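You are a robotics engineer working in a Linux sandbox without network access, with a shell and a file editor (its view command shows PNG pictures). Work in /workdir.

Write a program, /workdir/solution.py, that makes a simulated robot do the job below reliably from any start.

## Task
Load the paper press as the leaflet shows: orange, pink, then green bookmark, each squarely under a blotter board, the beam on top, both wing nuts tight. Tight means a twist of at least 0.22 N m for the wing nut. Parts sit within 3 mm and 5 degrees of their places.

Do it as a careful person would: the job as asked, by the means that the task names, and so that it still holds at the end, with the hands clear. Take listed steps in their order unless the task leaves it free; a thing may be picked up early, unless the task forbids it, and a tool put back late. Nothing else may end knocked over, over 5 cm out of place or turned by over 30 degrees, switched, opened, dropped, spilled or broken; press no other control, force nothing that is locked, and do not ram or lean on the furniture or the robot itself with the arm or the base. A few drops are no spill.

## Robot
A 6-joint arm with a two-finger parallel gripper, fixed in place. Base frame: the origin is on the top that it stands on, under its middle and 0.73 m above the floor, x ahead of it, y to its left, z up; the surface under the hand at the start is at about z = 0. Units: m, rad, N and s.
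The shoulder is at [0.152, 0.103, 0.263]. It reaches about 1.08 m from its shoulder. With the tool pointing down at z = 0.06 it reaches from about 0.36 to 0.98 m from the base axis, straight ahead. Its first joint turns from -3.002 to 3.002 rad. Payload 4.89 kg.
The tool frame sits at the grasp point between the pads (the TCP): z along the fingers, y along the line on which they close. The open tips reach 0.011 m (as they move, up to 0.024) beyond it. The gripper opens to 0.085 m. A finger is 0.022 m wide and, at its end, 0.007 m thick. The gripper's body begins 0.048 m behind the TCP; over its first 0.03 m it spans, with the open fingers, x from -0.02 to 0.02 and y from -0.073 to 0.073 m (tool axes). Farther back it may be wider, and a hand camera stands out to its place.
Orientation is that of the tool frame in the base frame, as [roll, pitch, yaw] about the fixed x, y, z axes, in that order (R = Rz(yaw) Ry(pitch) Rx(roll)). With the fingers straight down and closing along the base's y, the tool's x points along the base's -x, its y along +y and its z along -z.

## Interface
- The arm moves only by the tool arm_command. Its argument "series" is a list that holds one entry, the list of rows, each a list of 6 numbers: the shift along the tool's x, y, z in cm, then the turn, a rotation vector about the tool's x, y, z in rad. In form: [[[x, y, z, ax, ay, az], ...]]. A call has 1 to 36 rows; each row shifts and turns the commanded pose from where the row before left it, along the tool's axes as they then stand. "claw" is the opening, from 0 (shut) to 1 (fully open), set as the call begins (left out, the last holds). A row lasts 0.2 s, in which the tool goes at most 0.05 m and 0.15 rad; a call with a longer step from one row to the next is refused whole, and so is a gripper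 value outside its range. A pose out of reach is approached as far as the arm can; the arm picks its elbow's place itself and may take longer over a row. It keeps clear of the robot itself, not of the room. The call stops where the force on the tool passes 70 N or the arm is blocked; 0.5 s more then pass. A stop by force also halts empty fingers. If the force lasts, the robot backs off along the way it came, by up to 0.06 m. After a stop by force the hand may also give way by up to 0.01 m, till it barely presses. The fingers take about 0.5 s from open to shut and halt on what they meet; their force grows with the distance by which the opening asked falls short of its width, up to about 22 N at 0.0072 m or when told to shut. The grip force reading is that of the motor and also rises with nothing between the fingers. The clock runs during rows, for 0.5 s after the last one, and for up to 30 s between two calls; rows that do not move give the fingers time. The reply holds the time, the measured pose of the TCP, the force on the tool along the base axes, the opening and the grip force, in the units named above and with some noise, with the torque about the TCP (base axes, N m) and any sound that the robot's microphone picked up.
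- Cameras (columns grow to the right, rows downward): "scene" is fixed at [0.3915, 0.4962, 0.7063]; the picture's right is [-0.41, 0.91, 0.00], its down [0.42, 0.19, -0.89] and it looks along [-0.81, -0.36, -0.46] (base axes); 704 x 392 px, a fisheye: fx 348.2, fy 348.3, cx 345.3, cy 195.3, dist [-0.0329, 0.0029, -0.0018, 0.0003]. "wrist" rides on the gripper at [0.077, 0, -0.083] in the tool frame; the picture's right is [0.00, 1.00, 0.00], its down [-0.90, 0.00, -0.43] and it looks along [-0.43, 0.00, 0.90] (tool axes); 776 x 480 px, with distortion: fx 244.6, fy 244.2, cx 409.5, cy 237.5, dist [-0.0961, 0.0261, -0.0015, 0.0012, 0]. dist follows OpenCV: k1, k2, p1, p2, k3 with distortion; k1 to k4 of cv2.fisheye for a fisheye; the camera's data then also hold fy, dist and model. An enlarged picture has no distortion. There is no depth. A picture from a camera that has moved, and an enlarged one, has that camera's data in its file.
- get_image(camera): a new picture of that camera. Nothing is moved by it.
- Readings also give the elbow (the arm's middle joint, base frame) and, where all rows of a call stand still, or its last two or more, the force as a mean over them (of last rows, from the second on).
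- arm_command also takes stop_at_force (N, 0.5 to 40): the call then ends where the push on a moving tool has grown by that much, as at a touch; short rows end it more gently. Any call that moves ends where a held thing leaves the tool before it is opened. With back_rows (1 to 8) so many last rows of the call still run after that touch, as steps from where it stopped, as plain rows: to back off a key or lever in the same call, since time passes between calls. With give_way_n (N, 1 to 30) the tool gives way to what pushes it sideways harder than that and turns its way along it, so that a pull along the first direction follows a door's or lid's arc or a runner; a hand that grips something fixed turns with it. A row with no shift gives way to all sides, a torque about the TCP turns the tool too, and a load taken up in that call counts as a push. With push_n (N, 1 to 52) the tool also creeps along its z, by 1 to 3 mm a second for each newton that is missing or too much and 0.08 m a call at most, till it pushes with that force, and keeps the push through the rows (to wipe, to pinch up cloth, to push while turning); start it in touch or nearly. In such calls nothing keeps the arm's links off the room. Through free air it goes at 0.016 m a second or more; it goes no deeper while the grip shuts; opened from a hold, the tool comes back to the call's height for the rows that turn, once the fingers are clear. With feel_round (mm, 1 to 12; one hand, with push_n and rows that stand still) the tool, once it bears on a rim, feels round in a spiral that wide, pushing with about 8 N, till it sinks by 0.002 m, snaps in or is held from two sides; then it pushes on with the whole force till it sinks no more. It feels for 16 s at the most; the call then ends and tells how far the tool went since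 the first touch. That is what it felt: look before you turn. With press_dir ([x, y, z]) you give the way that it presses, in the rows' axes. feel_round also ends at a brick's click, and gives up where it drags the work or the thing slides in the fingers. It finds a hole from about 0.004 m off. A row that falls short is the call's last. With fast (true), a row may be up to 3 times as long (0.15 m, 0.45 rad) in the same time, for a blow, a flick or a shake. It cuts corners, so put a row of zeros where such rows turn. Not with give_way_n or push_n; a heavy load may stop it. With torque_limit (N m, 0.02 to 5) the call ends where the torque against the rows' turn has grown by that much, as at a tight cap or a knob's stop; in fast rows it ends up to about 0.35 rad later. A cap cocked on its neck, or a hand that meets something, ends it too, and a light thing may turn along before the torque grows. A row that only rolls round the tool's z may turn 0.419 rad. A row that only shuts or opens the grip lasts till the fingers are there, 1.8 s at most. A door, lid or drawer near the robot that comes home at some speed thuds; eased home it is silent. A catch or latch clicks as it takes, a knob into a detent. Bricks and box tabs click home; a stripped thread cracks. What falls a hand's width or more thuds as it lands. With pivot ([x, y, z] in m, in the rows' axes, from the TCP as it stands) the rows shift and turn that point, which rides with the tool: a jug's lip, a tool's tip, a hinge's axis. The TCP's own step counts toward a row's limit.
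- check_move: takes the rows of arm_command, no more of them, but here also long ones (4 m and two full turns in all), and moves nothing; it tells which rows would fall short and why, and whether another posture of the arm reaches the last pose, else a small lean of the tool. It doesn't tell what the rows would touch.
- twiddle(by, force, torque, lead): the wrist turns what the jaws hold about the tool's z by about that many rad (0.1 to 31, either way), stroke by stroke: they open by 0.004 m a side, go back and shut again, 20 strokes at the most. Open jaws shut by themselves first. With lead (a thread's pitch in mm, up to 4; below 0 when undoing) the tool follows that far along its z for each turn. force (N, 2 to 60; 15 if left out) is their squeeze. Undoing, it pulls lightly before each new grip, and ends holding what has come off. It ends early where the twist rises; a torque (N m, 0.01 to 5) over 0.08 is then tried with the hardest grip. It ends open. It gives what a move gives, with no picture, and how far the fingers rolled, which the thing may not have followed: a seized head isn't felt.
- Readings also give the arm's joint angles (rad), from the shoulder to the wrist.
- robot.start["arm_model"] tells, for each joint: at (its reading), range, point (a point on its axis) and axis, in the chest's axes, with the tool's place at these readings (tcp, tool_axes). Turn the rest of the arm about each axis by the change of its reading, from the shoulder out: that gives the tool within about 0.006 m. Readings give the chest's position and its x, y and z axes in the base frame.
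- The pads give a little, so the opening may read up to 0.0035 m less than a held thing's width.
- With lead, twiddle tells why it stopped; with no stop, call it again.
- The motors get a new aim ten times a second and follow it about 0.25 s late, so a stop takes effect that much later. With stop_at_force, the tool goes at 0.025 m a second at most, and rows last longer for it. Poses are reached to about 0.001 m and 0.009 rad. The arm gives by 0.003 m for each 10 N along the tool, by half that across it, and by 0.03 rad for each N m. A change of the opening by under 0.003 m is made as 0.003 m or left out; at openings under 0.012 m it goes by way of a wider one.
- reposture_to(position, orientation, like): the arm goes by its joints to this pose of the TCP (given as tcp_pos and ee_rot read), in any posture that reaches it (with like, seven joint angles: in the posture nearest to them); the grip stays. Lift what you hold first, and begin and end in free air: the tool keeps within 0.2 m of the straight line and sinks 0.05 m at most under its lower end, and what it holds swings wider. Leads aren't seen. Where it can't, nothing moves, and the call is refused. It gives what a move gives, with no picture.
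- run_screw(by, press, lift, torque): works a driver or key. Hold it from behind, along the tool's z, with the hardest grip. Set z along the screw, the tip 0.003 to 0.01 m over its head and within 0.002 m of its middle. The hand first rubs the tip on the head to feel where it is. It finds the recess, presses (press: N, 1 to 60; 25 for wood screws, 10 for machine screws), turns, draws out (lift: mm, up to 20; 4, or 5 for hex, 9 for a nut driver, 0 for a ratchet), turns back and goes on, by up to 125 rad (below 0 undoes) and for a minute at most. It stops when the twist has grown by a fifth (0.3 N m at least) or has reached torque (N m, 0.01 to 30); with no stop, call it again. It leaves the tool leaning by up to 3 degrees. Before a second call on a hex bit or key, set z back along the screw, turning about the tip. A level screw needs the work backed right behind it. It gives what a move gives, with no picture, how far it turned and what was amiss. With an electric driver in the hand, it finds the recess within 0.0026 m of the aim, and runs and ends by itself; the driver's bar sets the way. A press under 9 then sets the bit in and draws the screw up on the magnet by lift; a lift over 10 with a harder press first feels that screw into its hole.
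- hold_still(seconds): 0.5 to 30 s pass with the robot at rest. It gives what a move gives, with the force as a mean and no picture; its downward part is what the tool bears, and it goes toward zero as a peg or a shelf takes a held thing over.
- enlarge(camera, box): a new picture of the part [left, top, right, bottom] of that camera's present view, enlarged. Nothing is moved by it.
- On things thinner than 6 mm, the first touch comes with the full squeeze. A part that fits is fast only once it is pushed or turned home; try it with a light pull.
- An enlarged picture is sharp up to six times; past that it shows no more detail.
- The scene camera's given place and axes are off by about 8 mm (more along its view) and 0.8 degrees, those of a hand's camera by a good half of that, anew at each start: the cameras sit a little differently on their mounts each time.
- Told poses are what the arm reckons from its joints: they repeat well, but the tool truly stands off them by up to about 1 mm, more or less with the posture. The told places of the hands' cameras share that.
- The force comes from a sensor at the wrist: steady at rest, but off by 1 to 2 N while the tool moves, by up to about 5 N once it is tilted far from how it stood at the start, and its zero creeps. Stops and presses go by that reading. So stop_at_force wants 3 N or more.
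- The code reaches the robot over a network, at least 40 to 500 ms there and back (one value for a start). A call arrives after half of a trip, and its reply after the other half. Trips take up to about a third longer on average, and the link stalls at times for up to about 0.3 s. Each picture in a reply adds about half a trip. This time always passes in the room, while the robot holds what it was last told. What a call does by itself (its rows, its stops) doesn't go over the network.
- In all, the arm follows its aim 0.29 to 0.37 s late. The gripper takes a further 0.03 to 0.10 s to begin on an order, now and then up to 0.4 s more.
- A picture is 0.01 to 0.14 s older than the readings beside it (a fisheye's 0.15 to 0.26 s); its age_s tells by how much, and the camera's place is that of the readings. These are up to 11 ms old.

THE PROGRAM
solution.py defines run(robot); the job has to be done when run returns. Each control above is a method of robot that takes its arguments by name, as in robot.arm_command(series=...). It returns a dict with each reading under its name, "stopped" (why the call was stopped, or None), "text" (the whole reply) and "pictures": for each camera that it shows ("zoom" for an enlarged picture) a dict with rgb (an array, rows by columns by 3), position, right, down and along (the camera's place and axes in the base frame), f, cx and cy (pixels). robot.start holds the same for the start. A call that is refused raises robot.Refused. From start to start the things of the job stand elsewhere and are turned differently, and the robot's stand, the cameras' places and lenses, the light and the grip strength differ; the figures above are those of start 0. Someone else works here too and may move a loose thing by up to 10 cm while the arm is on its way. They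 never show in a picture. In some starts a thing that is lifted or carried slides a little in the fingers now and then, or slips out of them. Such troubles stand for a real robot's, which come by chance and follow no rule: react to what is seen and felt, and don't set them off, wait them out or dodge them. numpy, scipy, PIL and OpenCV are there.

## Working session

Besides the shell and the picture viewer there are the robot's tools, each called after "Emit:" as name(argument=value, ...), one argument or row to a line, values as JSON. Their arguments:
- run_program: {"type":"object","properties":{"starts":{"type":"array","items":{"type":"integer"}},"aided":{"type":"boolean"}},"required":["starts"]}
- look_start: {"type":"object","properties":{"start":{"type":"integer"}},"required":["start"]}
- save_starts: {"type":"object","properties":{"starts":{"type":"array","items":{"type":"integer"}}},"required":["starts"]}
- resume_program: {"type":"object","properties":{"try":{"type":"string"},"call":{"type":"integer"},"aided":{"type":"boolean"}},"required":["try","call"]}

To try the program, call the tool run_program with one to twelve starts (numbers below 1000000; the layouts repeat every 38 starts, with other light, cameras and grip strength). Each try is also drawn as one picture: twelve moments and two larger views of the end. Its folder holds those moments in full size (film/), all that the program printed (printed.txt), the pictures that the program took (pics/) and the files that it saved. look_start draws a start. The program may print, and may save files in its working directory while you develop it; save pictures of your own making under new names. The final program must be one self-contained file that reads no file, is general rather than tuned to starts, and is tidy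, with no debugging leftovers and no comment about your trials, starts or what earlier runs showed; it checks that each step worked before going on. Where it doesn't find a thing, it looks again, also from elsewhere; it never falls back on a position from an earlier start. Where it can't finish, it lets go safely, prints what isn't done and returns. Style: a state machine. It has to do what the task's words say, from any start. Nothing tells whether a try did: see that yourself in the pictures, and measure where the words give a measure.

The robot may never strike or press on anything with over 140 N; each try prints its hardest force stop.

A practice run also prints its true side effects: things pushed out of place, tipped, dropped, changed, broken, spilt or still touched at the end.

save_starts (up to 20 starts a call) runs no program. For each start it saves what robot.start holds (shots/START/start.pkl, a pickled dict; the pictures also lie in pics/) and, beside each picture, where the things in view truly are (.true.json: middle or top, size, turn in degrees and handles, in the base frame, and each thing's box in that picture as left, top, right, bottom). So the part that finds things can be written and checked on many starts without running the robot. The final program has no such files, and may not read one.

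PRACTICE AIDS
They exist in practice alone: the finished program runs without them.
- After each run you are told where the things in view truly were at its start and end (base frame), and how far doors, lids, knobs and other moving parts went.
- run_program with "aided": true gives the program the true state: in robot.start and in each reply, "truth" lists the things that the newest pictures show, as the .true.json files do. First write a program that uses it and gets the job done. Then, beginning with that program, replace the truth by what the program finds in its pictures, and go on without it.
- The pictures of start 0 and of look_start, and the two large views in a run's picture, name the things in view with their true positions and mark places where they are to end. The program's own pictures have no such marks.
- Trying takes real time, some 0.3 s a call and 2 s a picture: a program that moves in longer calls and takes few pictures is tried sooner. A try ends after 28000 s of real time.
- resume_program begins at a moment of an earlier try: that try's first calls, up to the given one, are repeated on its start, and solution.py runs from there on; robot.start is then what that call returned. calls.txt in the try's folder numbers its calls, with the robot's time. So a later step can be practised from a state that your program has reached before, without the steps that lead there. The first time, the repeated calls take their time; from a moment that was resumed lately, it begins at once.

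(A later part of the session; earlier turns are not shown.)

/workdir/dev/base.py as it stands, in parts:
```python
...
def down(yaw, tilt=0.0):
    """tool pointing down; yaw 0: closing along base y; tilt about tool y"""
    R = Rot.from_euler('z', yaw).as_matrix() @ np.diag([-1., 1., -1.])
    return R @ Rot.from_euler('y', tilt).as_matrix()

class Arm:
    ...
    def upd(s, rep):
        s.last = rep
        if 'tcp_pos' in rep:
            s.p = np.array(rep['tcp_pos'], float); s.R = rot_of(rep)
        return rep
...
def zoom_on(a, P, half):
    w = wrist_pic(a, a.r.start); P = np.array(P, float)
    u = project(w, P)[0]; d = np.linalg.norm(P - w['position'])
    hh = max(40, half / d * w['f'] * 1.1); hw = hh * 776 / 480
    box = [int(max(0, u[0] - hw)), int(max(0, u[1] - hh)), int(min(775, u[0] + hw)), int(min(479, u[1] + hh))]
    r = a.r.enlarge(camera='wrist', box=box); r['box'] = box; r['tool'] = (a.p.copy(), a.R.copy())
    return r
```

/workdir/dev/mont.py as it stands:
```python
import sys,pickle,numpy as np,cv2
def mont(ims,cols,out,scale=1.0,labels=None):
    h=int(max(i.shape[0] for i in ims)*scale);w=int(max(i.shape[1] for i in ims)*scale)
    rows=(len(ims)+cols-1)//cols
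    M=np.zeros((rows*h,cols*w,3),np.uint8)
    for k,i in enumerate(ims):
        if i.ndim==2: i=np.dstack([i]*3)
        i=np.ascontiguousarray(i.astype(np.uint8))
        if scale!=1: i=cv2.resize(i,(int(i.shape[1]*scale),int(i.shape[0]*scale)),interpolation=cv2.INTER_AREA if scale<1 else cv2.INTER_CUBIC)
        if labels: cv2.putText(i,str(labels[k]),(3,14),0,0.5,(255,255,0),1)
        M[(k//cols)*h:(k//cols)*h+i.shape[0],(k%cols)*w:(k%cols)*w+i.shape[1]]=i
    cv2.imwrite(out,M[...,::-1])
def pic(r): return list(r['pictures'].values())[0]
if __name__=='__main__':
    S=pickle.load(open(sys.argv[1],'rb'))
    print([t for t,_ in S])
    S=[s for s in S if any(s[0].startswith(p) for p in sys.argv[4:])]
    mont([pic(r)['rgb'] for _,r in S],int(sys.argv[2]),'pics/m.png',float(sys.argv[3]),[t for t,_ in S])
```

```bash
cd /workdir; cut -c1-170 runs/006_start0/printed.txt | head -70; python3 dev/mont.py runs/006_start0/shots.pkl 2 0.8 held
```

```text
go 6.8 [0.0507, -0.5, 0.0603] [-3.142, 0.002, 1.572] F [-0.1, 0.2, 0.1] w 0.0852 0.1 None
zero 7.7 [0.0508, -0.4996, 0.06] [-3.142, 0.0, 1.572] F [-0.3, 0.0, 0.1] w 0.0852 0.1 None
zero 8.7 [0.0508, -0.4996, 0.0601] [-3.142, 0.0, 1.572] F [0.0, 0.0, 0.2] w 0.0852 0.0 None
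x0.02 9.6 [0.0508, -0.4996, 0.0601] [-3.142, 0.0, 1.572] F [-0.1, 0.2, 0.2] w 0.0852 0.1 None
x0.02 10.6 [0.0508, -0.4996, 0.0601] [-3.142, 0.0, 1.572] F [-0.2, -0.2, 0.1] w 0.0852 0.1 None
x0.02 11.5 [0.0508, -0.4996, 0.0601] [-3.142, 0.0, 1.572] F [-0.3, 0.0, 0.1] w 0.0852 0.1 None
x-0.02 12.5 [0.0508, -0.4996, 0.0601] [-3.142, 0.0, 1.572] F [-0.3, 0.3, 0.3] w 0.0852 0.0 None
x-0.02 13.4 [0.0508, -0.4996, 0.0601] [-3.142, 0.0, 1.572] F [-0.3, 0.1, 0.0] w 0.0852 0.1 None
x-0.02 14.4 [0.0508, -0.4996, 0.0601] [-3.142, 0.0, 1.572] F [-0.1, 0.2, 0.0] w 0.0852 0.0 None
x0.10 15.3 [0.0508, -0.4996, 0.0601] [-3.142, 0.0, 1.572] F [-0.5, 0.2, 0.3] w 0.0852 0.0 None
x-0.10 16.2 [0.0508, -0.4996, 0.0601] [-3.142, 0.0, 1.572] F [-0.5, 0.0, 0.1] w 0.0852 0.1 None
rz0.003 17.2 [0.0508, -0.4996, 0.0601] [-3.142, 0.0, 1.572] F [-0.2, 0.1, 0.0] w 0.0852 0.0 None
rz0.003 18.1 [0.0508, -0.4996, 0.06] [-3.141, 0.0, 1.562] F [-0.3, 0.1, 0.2] w 0.0852 0.0 None
rz-0.003 19.1 [0.0508, -0.4996, 0.06] [3.142, 0.0, 1.572] F [0.4, -0.2, 0.1] w 0.0852 0.1 None
rz-0.003 20.0 [0.0508, -0.4996, 0.06] [3.142, 0.0, 1.572] F [0.3, -0.2, 0.1] w 0.0852 0.0 None
fix 21.0 [0.05, -0.5001, 0.0601] [3.142, 0.0, 1.572] F [0.2, -0.3, -0.1] w 0.0852 0.1 None
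fix 21.9 [0.0501, -0.5001, 0.0601] [3.142, 0.0, 1.572] F [0.0, -0.2, -0.2] w 0.0852 0.0 None
fix 22.9 [0.0501, -0.5001, 0.0601] [3.142, 0.0, 1.572] F [0.2, -0.2, -0.2] w 0.0852 0.0 None
touch 85 30.5 [0.0498, -0.5003, 0.0107] [3.142, 0.0, 1.572] F [-0.6, -0.2, -0.1] w 0.0852 0.6 stopped in row 24: the force on the tool changed by as much as was asked; th
time_s: 30.5
tcp_pos: [0.0498, -0.5003, 0.0107]
ee_rot: [3.142, 0.0, 1.572]
ft_force: [-0.6, -0.2, -0.1]
wrist_torque: [0.04, -0.12, 0.02]
gripper_width: 0.0852
grip_force: 0.6
joint angles: [-1.862, 0.588, 0.0, 2.171, 2.759, 1.571, -0.293]
elbow: [-0.0011, -0.2282, 0.6169]
joints allow a turn about the tool's z of: [3.316, -2.618]
chest position: [0.0001, 0.0001, 0.2631]
chest axes: [[1.0, 0.0, 0.0], [0.0, 1.0, 0.0], [0.0, 0.0, 1.0]]
stopped in row 24: the force on the tool changed by as much as was asked; the commanded pose now lies on the row's line, as far along as the tool got
   hold 31.6 [0.0498, -0.5003, 0.0108] [3.142, 0.0, 1.572] F [-0.2, 0.0, -0.2] w 0.0852 0.1 None
touch 60 38.8 [0.0503, -0.5006, 0.0187] [3.142, 0.0, 1.572] F [-0.2, 0.0, 0.1] w 0.0605 0.5 stopped in row 16: the force on the tool changed by as much as was asked; the 
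   hold 39.9 [0.0503, -0.5006, 0.0187] [3.142, 0.0, 1.572] F [-0.2, -0.2, 0.2] w 0.0605 0.2 None
touch 50 46.5 [0.0494, -0.5, 0.0207] [3.142, 0.0, 1.572] F [-0.2, -0.3, 0.2] w 0.0504 0.2 stopped in row 14: the force on the tool changed by as much as was asked; the co
   hold 47.7 [0.0494, -0.5, 0.0207] [3.142, 0.0, 1.572] F [0.0, 0.0, 0.1] w 0.0504 0.6 None
touch 41 54.1 [0.0501, -0.501, 0.0225] [3.134, -0.004, 1.572] F [0.1, 0.4, 0.1] w 0.0412 0.1 stopped in row 13: the force on the tool changed by as much as was asked; the
   hold 55.2 [0.0501, -0.501, 0.0225] [3.134, -0.004, 1.572] F [0.2, 0.3, -0.1] w 0.0412 0.0 None
touch 18 61.5 [0.0503, -0.5, 0.0242] [3.141, 0.0, 1.573] F [0.0, -0.4, 0.0] w 0.0185 0.0 stopped in row 10: the force on the tool changed by as much as was asked; the com
   hold 62.6 [0.0503, -0.5, 0.0242] [3.141, 0.0, 1.573] F [0.2, 0.0, -0.2] w 0.0185 0.0 None
touch 0 69.0 [0.0496, -0.4997, 0.024] [3.142, 0.0, 1.573] F [-0.1, 0.3, 0.0] w 0.0 16.6 stopped in row 11: the force on the tool changed by as much as was asked; the comm
   hold 70.1 [0.0496, -0.4997, 0.024] [3.142, 0.0, 1.573] F [-0.2, 0.1, -0.7] w 0.0 17.1 None
at 77.2 [0.3024, -0.2712, 0.0364] [-3.14, -0.002, 1.777] F [0.2, -0.1, -0.8] w 0.0624 0.1 None
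claw 54 78.7 [0.3023, -0.271, 0.036] [-3.14, -0.002, 1.777] F [0.1, 0.0, -0.4] w 0.0543 0.0 None
claw 49 80.3 [0.3023, -0.271, 0.036] [-3.14, -0.002, 1.777] F [0.1, -0.1, -0.3] w 0.0501 1.2 None
claw 46 81.8 [0.3023, -0.271, 0.0361] [-3.14, -0.002, 1.777] F [-0.2, 0.1, -0.2] w 0.0501 10.1 None
lift 82.8 [0.3014, -0.2714, 0.07] [3.14, 0.004, 1.784] F [0.2, 0.0, -0.8] w 0.0449 0.2 stopped in row 1: the held thing left the tool; the commanded pose is now the measu
hold 85.8 [0.3015, -0.2715, 0.07] [3.14, 0.004, 1.785] F [0.0, -0.2, -1.0] w 0.0449 0.1 None
[{'name': 'orange bookmark', 'centre': [0.302, -0.27, 0.017], 'size': [0.15, 0.05, 0.002], 'yaw': -78.0, 'tilt': 0, 'foot_top_z': [0.016, 0.018]}, {'name': 'pink bookmark
at 93.9 [0.3825, -0.2541, 0.0358] [-3.138, -0.002, 1.777] F [-0.3, -0.2, -0.5] w 0.062 0.1 None
claw 54 95.5 [0.3825, -0.2541, 0.0357] [-3.138, -0.002, 1.786] F [-0.1, 0.0, -0.5] w 0.054 0.1 None
claw 48 96.8 [0.3825, -0.2541, 0.0357] [-3.138, -0.002, 1.786] F [-0.2, -0.1, -0.6] w 0.0501 4.0 None
lift 97.9 [0.3823, -0.253, 0.07] [3.141, 0.001, 1.78] F [-0.2, 0.0, -1.4] w 0.0501 4.1 None
hold 100.9 [0.3823, -0.2532, 0.0698] [-3.14, 0.001, 1.78] F [-0.2, 0.0, -1.4] w 0.0501 4.1 None
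[{'name': 'orange bookmark', 'centre': [0.302, -0.27, 0.017], 'size': [0.15, 0.05, 0.002], 'yaw': -78.0, 'tilt': 0, 'foot_top_z': [0.016, 0.018]}, {'name': 'pink bookmark
at 108.6 [0.2221, -0.2876, 0.036] [-3.14, 0.004, 1.78] F [-0.5, 0.4, -0.6] w 0.0616 0.0 None
claw 54 110.2 [0.2223, -0.2887, 0.0358] [3.135, 0.002, 1.78] F [-0.4, 0.3, -0.8] w 0.0536 0.0 None
claw 0 111.7 [0.2223, -0.2887, 0.0357] [3.135, 0.002, 1.78] F [-0.4, 0.2, -0.7] w 0.0501 21.9 None
lift 112.8 [0.222, -0.2872, 0.0701] [-3.14, 0.0, 1.78] F [0.0, 0.0, -1.2] w 0.0501 22.2 None
hold 115.8 [0.222, -0.2872, 0.0702] [-3.138, -0.002, 1.78] F [-0.1, 0.0, -1.4] w 0.0501 21.3 None
[{'name': 'orange bookmark', 'centre': [0.302, -0.27, 0.017], 'size': [0.15, 0.05, 0.002], 'yaw': -78.0, 'tilt': 0, 'foot_top_z': [0.016, 0.018]}, {'name': 'pink bookmark
['held', 'heldz', 'after', 'held', 'heldz', 'after', 'held', 'heldz', 'after']
```

View /workdir/pics/m.png

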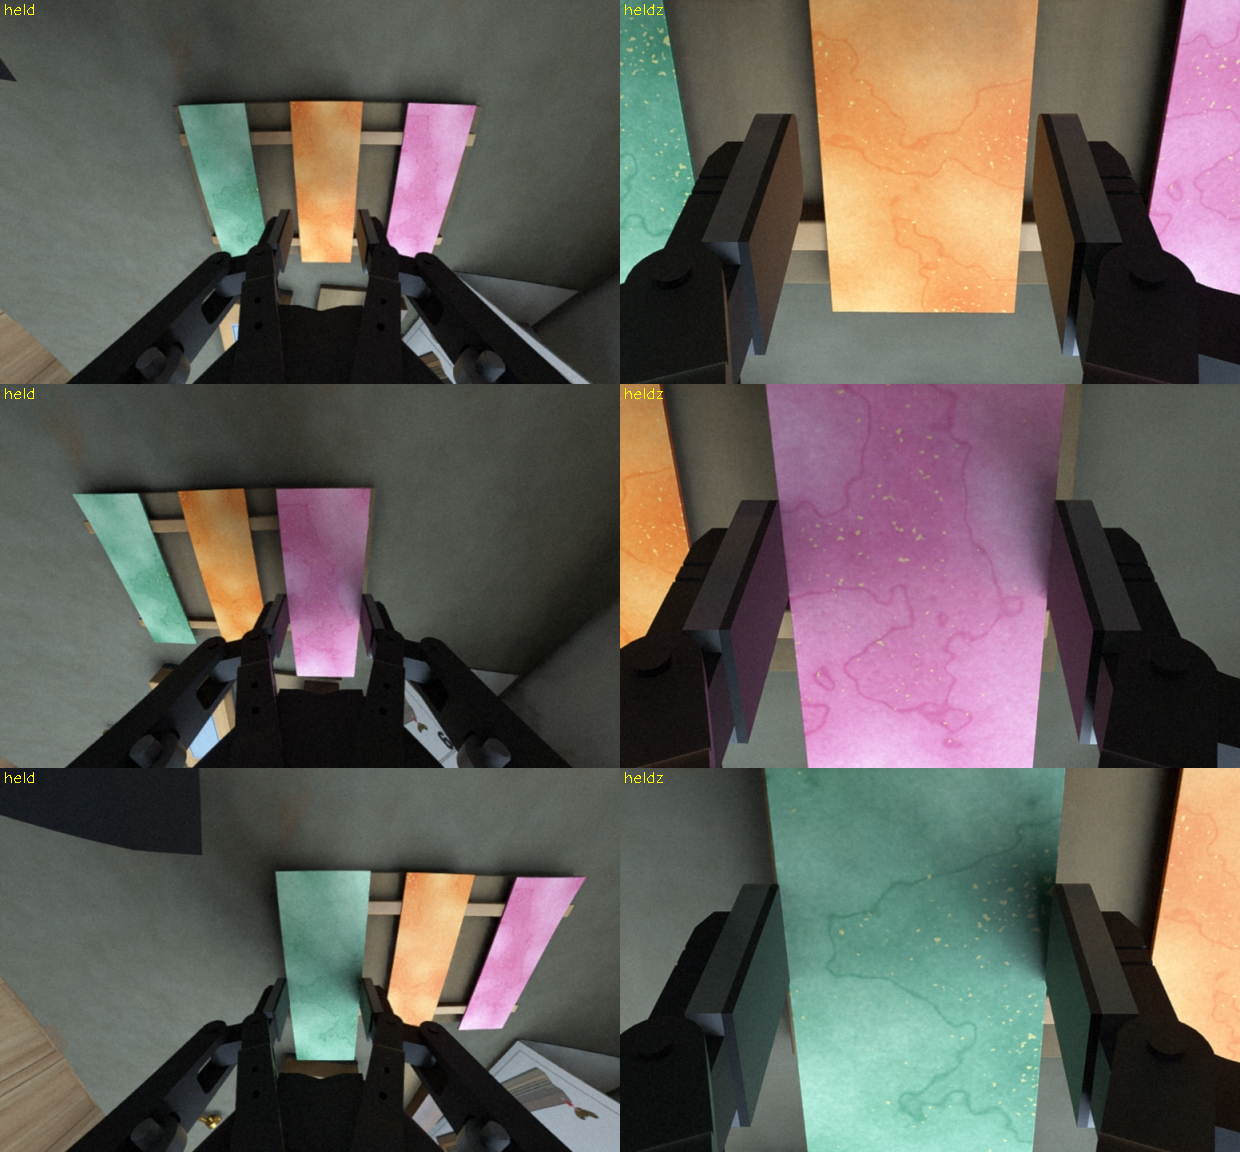

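```bash
cd /workdir; cat dev/base.py > solution.py; cat >> solution.py <<'E'

def run(robot):
    a = Arm(robot)
    shots = []
    def keep(tag, r):
        r['tool'] = (a.p.copy(), a.R.copy()); r['w'] = a.last['gripper_width']; shots.append((tag, r)); return r
    def full(tag): return keep(tag, robot.get_image(camera='wrist'))
    def box(tag, b): return keep(tag, robot.enlarge(camera='wrist', box=b))
    def z(tag, P, half): keep(tag, zoom_on(a, P, half))
    def go(p, R, **k):
        rows = a.rows(p, R) + [[0.] * 6]
        r = a.upd(robot.arm_command(series=[rows], **k))
        if r['stopped'] or np.linalg.norm(a.p - p) > .003: print(p, r['text'])
    go([a.p[0], a.p[1], 0.38], a.R)
    go([0.40, -0.53, 0.38], down(0, 0.4)); T = full('top')['truth']
    box('topL', [130, 30, 470, 300]); box('topR', [350, 30, 690, 300])
    get = lambda n: [t for t in T if t['name'] == n]
    B = np.array(get('press base')[0]['centre']); B[2] = 0.03
    go([0.3, B[1], 0.3], down(0))
    for yaw, tilt, h in ((0, 0, .14), (-1.57, 0.3, .2), (-3.14, 0, .14)):
        R = down(yaw, tilt); go(B + [0, 0, h] - (0.04 * down(yaw)[:, 0] if tilt else 0), R); z('cal', B, 0.11 if tilt else 0.085)
    go(B + [0, 0, .16], down(-1.57), claw=66 / 85)
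    for t in get('orange bookmark') + get('press beam') + get('blotter board')[:1]:
        y = np.radians(t['yaw']); c = np.array(t['centre']); go([c[0], c[1], 0.13], down(y)); box(t['name'], [310, 20, 510, 380])
    for t in get('wing nut'):
        c = np.array(t['centre'])
        for dy in (-0.077, 0.03):
            go([c[0], c[1] + dy, 0.13], down(-1.57), claw=1); z('nut', c, 0.02)
    pickle.dump(shots, open('shots.pkl', 'wb'))
    print([(t, list(r['pictures'].values())[0]['rgb'].shape) for t, r in shots])
E
```

```text
(no output)
```

Emit:
run_program(
  starts=[2,10,28],
  aided=true,
)

```text
start 2: the program ran to its end; ended at 37 s after 27 calls; force stops 0; side effects: none; picture: runs/007_start2/film.png
truly, at the start (base frame, m): press base middle [0.245, -0.53, 0.046], turned -90.0 degrees; orange bookmark middle [0.292, -0.28, 0.017], turned -91.0 degrees; blotter board middle [0.215, -0.817, 0.02], turned -83.0 degrees; pink bookmark middle [0.374, -0.281, 0.017], turned -91.0 degrees; blotter board middle [0.296, -0.808, 0.02], turned -83.0 degrees; green bookmark middle [0.21, -0.278, 0.017], turned -91.0 degrees; blotter board middle [0.378, -0.798, 0.02], turned -83.0 degrees; press beam middle [0.415, -0.53, 0.017], turned -90.0 degrees; wing nut middle [0.333, -0.402, 0.009], turned 52.0 degrees; wing nut middle [0.302, -0.628, 0.009], turned 91.0 degrees; bookmark rest middle [0.292, -0.28, 0.008], turned -91.0 degrees; press leaflet middle [0.56, -0.551, 0.133], turned -91.0 degrees; beam rest middle [0.385, -0.53, 0.008], turned -90.0 degrees; orange t-shirt middle [0.301, 0.053, 0.036], its own corners (two of the hem, then the upper outer ends) [[0.305, -0.026, 0.005], [0.297, 0.046, 0.005], [0.399, 0.102, 0.005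], [0.224, -0.002, 0.005]], the middle of its top edge [0.324, 0.137, 0.009], 21% lying open; shirt basket middle [0.31, 0.05, 0.043], turned 0.0 degrees
truly, at the end (base frame, m): press base middle [0.245, -0.53, 0.046], turned -90.0 degrees; orange bookmark middle [0.292, -0.28, 0.017], turned -91.0 degrees; blotter board middle [0.215, -0.817, 0.02], turned -83.0 degrees; pink bookmark middle [0.374, -0.281, 0.017], turned -91.0 degrees; blotter board middle [0.296, -0.808, 0.02], turned -83.0 degrees; green bookmark middle [0.21, -0.278, 0.017], turned -91.0 degrees; blotter board middle [0.378, -0.798, 0.02], turned -83.0 degrees; press beam middle [0.415, -0.53, 0.017], turned -90.0 degrees; wing nut middle [0.302, -0.628, 0.009], turned 91.0 degrees; beam rest middle [0.385, -0.53, 0.008], turned -90.0 degrees; blotter rest middle [0.296, -0.808, 0.008], turned -83.0 degrees; press leaflet middle [0.56, -0.551, 0.133], turned -91.0 degrees; bookmark rest middle [0.292, -0.28, 0.008], turned -91.0 degrees
[('top', (480, 776, 3)), ('topL', (481, 776, 3)), ('topR', (481, 776, 3)), ('cal', (481, 776, 3)), ('cal', (481, 776, 3)), ('cal', (481, 776, 3)), ('orange bookmark', (481, 776, 3)), ('press beam', (481, 776, 3)), ('blotter board', (481, 776, 3)), ('nut', (481, 776, 3)), ('nut', (481, 776, 3)), ('nut', (481, 776, 3)), ('nut', (481, 776, 3))]

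start 10: the program ran to its end; ended at 39 s after 27 calls; force stops 0; side effects: none; picture: runs/007_start10/film.png
truly, at the start (base frame, m): press base middle [0.245, -0.53, 0.046], turned -90.0 degrees; orange bookmark middle [0.315, -0.277, 0.017], turned -88.0 degrees; blotter board middle [0.208, -0.797, 0.02], turned -101.0 degrees; pink bookmark middle [0.397, -0.274, 0.017], turned -88.0 degrees; blotter board middle [0.288, -0.813, 0.02], turned -101.0 degrees; green bookmark middle [0.233, -0.28, 0.017], turned -88.0 degrees; blotter board middle [0.369, -0.829, 0.02], turned -101.0 degrees; press beam middle [0.415, -0.53, 0.017], turned -90.0 degrees; wing nut middle [0.36, -0.385, 0.009], turned 4.0 degrees; wing nut middle [0.332, -0.633, 0.017], turned 14.0 degrees; bookmark rest middle [0.315, -0.277, 0.008], turned -88.0 degrees; beam rest middle [0.385, -0.53, 0.008], turned -90.0 degrees; press leaflet middle [0.557, -0.526, 0.133], turned -90.0 degrees; orange t-shirt middle [0.301, 0.053, 0.036], its own corners (two of the hem, then the upper outer ends) [[0.305, -0.026, 0.005], [0.297, 0.046, 0.005], [0.399, 0.102, 0.005], [0.224, -0.002, 0.005]], the middle of its top edge [0.324, 0.137, 0.009], 21% lying open; shirt basket middle [0.31, 0.05, 0.043], turned 0.0 degrees
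truly, at the end (base frame, m): press base middle [0.245, -0.53, 0.046], turned -90.0 degrees; orange bookmark middle [0.315, -0.277, 0.017], turned -88.0 degrees; blotter board middle [0.208, -0.797, 0.02], turned -101.0 degrees; blotter board middle [0.288, -0.813, 0.02], turned -101.0 degrees; green bookmark middle [0.233, -0.28, 0.017], turned -88.0 degrees; blotter board middle [0.369, -0.829, 0.02], turned -101.0 degrees; press beam middle [0.415, -0.53, 0.017], turned -90.0 degrees; wing nut middle [0.332, -0.633, 0.017], turned 14.0 degrees; beam rest middle [0.385, -0.53, 0.008], turned -90.0 degrees; press leaflet middle [0.557, -0.526, 0.133], turned -90.0 degrees; blotter rest middle [0.288, -0.813, 0.008], turned -101.0 degrees; bookmark rest middle [0.315, -0.277, 0.008], turned -88.0 degrees
[('top', (480, 776, 3)), ('topL', (481, 776, 3)), ('topR', (481, 776, 3)), ('cal', (481, 776, 3)), ('cal', (481, 776, 3)), ('cal', (481, 776, 3)), ('orange bookmark', (481, 776, 3)), ('press beam', (481, 776, 3)), ('blotter board', (481, 776, 3)), ('nut', (481, 776, 3)), ('nut', (481, 776, 3)), ('nut', (481, 776, 3)), ('nut', (481, 776, 3))]

start 28: the program ran to its end; ended at 33 s after 27 calls; force stops 0; side effects: none; picture: runs/007_start28/film.png
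truly, at the start (base frame, m): press base middle [0.245, -0.58, 0.046], turned -90.0 degrees; orange bookmark middle [0.317, -0.32, 0.017], turned -98.0 degrees; blotter board middle [0.234, -0.861, 0.02], turned -83.0 degrees; pink bookmark middle [0.398, -0.331, 0.017], turned -98.0 degrees; blotter board middle [0.315, -0.851, 0.02], turned -83.0 degrees; green bookmark middle [0.235, -0.309, 0.017], turned -98.0 degrees; blotter board middle [0.396, -0.841, 0.02], turned -83.0 degrees; press beam middle [0.415, -0.58, 0.017], turned -90.0 degrees; wing nut middle [0.144, -0.535, 0.009], turned -141.0 degrees; wing nut middle [0.313, -0.676, 0.008], turned -120.0 degrees; press leaflet middle [0.57, -0.588, 0.133], turned -91.0 degrees; beam rest middle [0.385, -0.58, 0.008], turned -90.0 degrees; bookmark rest middle [0.317, -0.32, 0.008], turned -98.0 degrees
truly, at the end (base frame, m): press base middle [0.245, -0.58, 0.046], turned -90.0 degrees; blotter board middle [0.234, -0.861, 0.02], turned -83.0 degrees; blotter board middle [0.315, -0.851, 0.02], turned -83.0 degrees; green bookmark middle [0.235, -0.309, 0.017], turned -98.0 degrees; blotter board middle [0.396, -0.841, 0.02], turned -83.0 degrees; press beam middle [0.415, -0.58, 0.017], turned -90.0 degrees; wing nut middle [0.144, -0.535, 0.009], turned -141.0 degrees; wing nut middle [0.313, -0.676, 0.008], turned -120.0 degrees; beam rest middle [0.385, -0.58, 0.008], turned -90.0 degrees; blotter rest middle [0.315, -0.851, 0.008], turned -83.0 degrees; press leaflet middle [0.57, -0.588, 0.133], turned -91.0 degrees; bookmark rest middle [0.317, -0.32, 0.008], turned -98.0 degrees
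[('top', (480, 776, 3)), ('topL', (481, 776, 3)), ('topR', (481, 776, 3)), ('cal', (481, 776, 3)), ('cal', (481, 776, 3)), ('cal', (481, 776, 3)), ('orange bookmark', (481, 776, 3)), ('press beam', (481, 776, 3)), ('blotter board', (481, 776, 3)), ('nut', (481, 776, 3)), ('nut', (481, 776, 3)), ('nut', (481, 776, 3)), ('nut', (481, 776, 3))]
```

```bash
cd /workdir; python3 - <<'E'
import sys,pickle; sys.path.insert(0,'dev')
from mont import *
ims=[];L=[]
for s in (2,10):
    S=pickle.load(open(f'runs/007_start{s}/shots.pkl','rb'))
    ims+=[pic(r)['rgb'] for t,r in S]; L+=[t for t,r in S]
    print([pic(r)['f'] for t,r in S])
mont(ims,4,'pics/m.png',.55,L)
E
```

```text
[244.6, 399.2, 401.5, 570.4, 564.6, 572.3, 305.7, 305.7, 305.7, 1368.8, 1452.9, 1367.4, 1443.9]
[244.6, 399.2, 401.5, 572.4, 564.4, 572.5, 305.7, 305.7, 305.7, 1364.5, 1452.9, 1367.4, 1442.9]
```

View /workdir/pics/m.png

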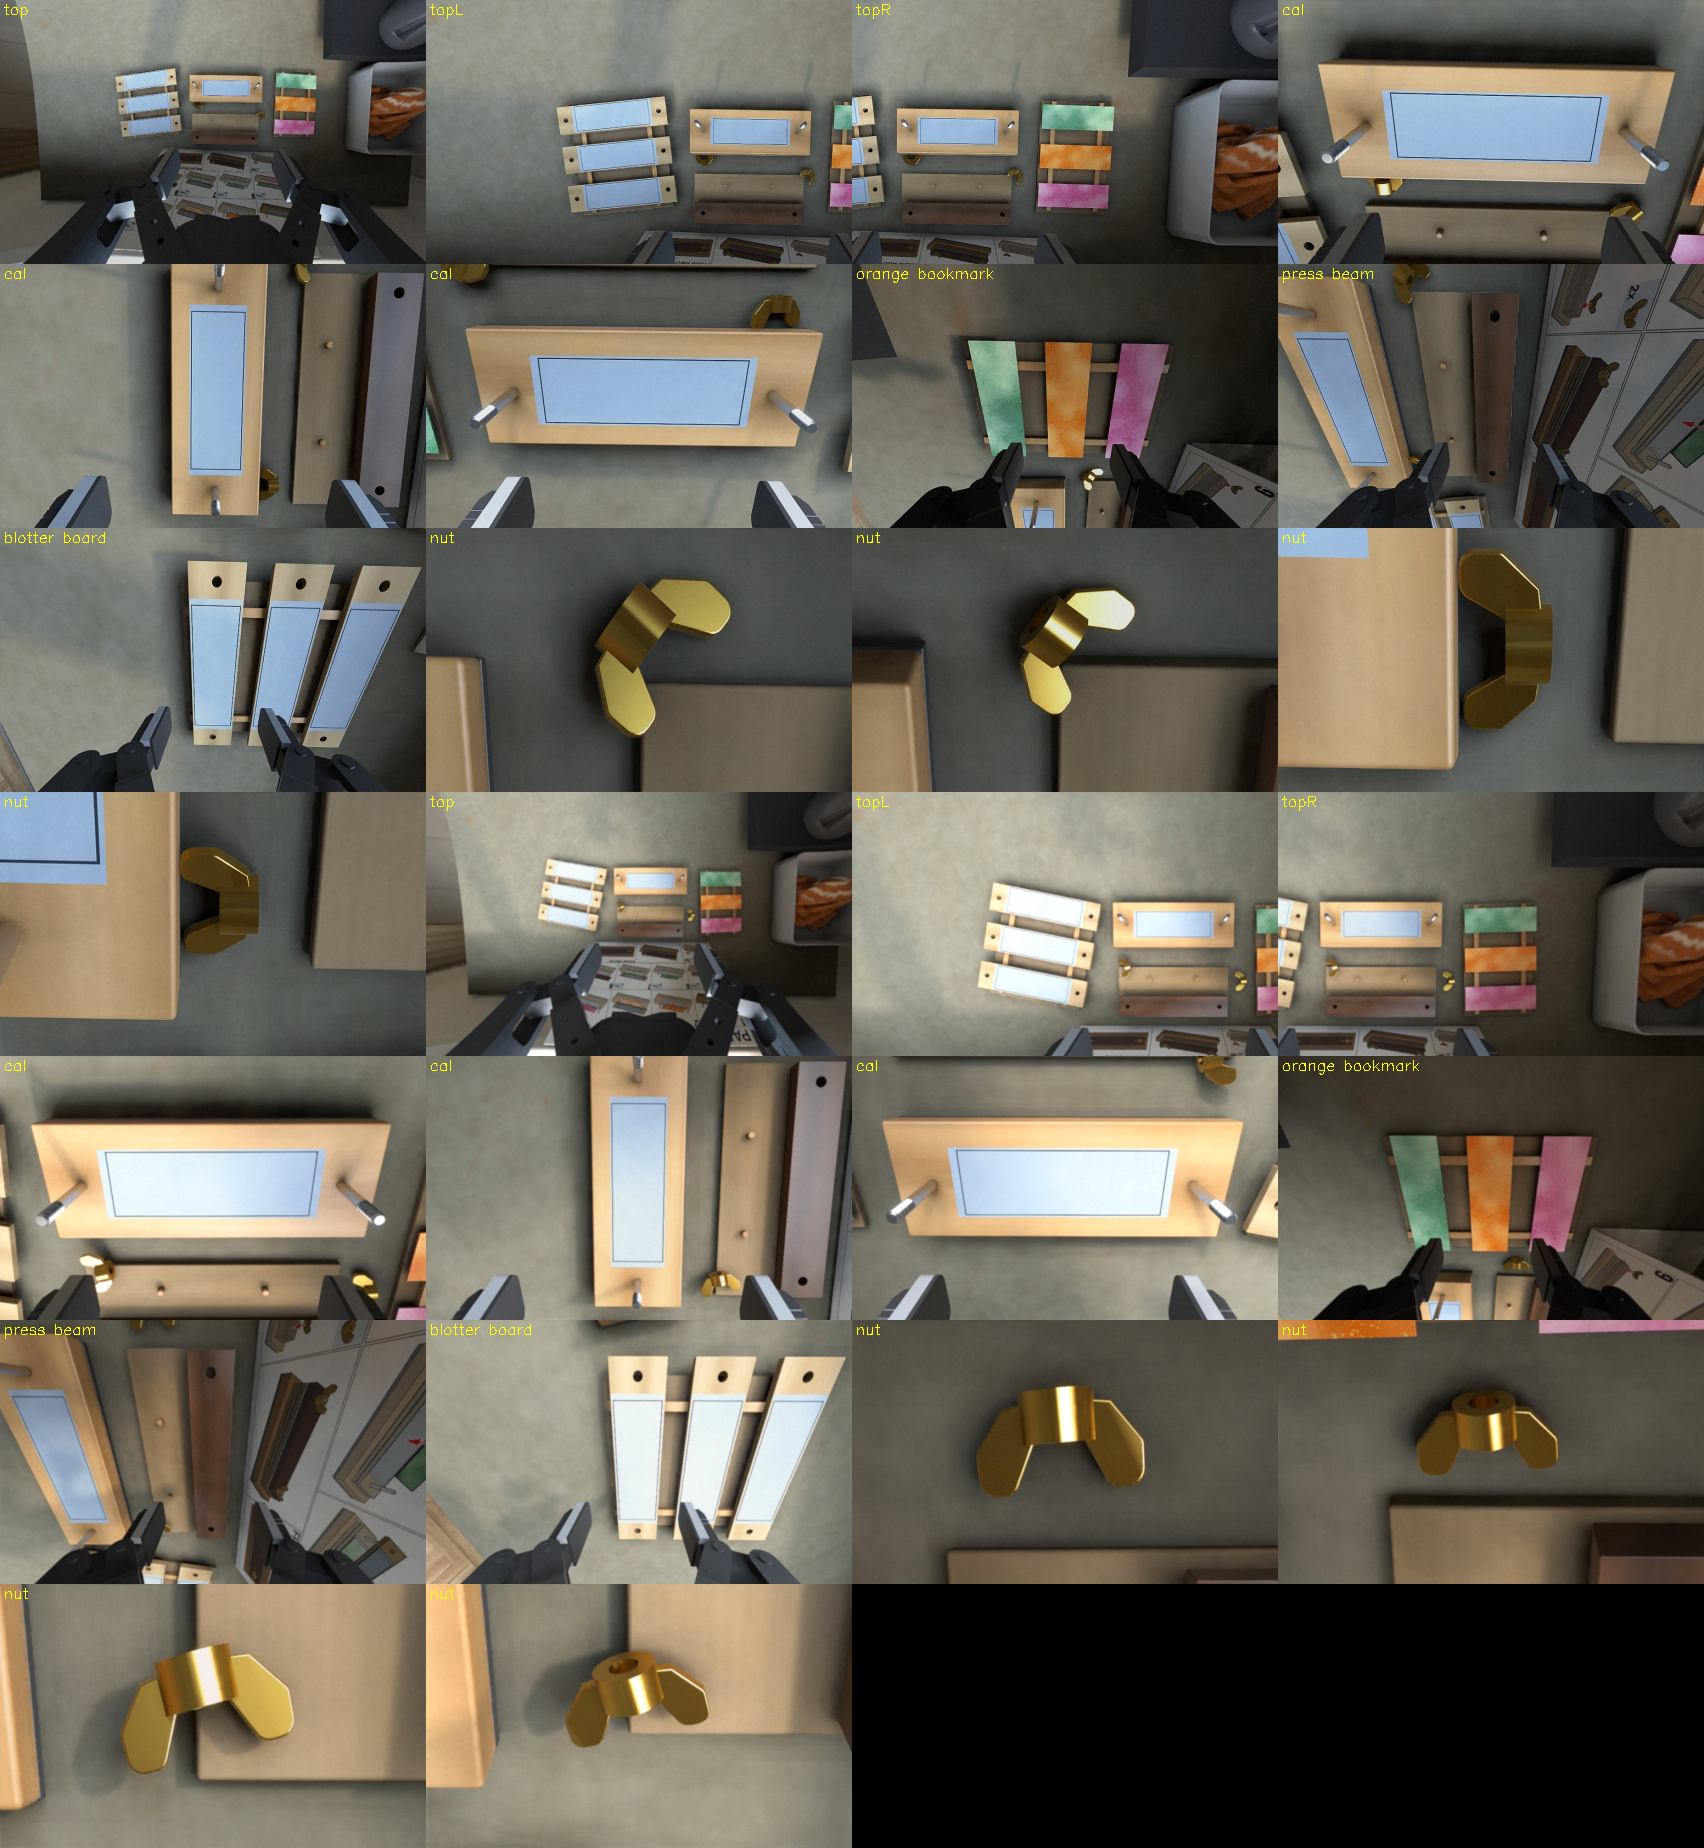

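```bash
cd /workdir; sed -i "s/box('topL', \[130, 30, 470, 300\]); box('topR', \[350, 30, 690, 300\])/box('topC', [200, 30, 620, 290])/; /print(\[(t, list/d" solution.py; grep -n "topC" solution.py
```

```text
73:    box('topC', [200, 30, 620, 290])
```

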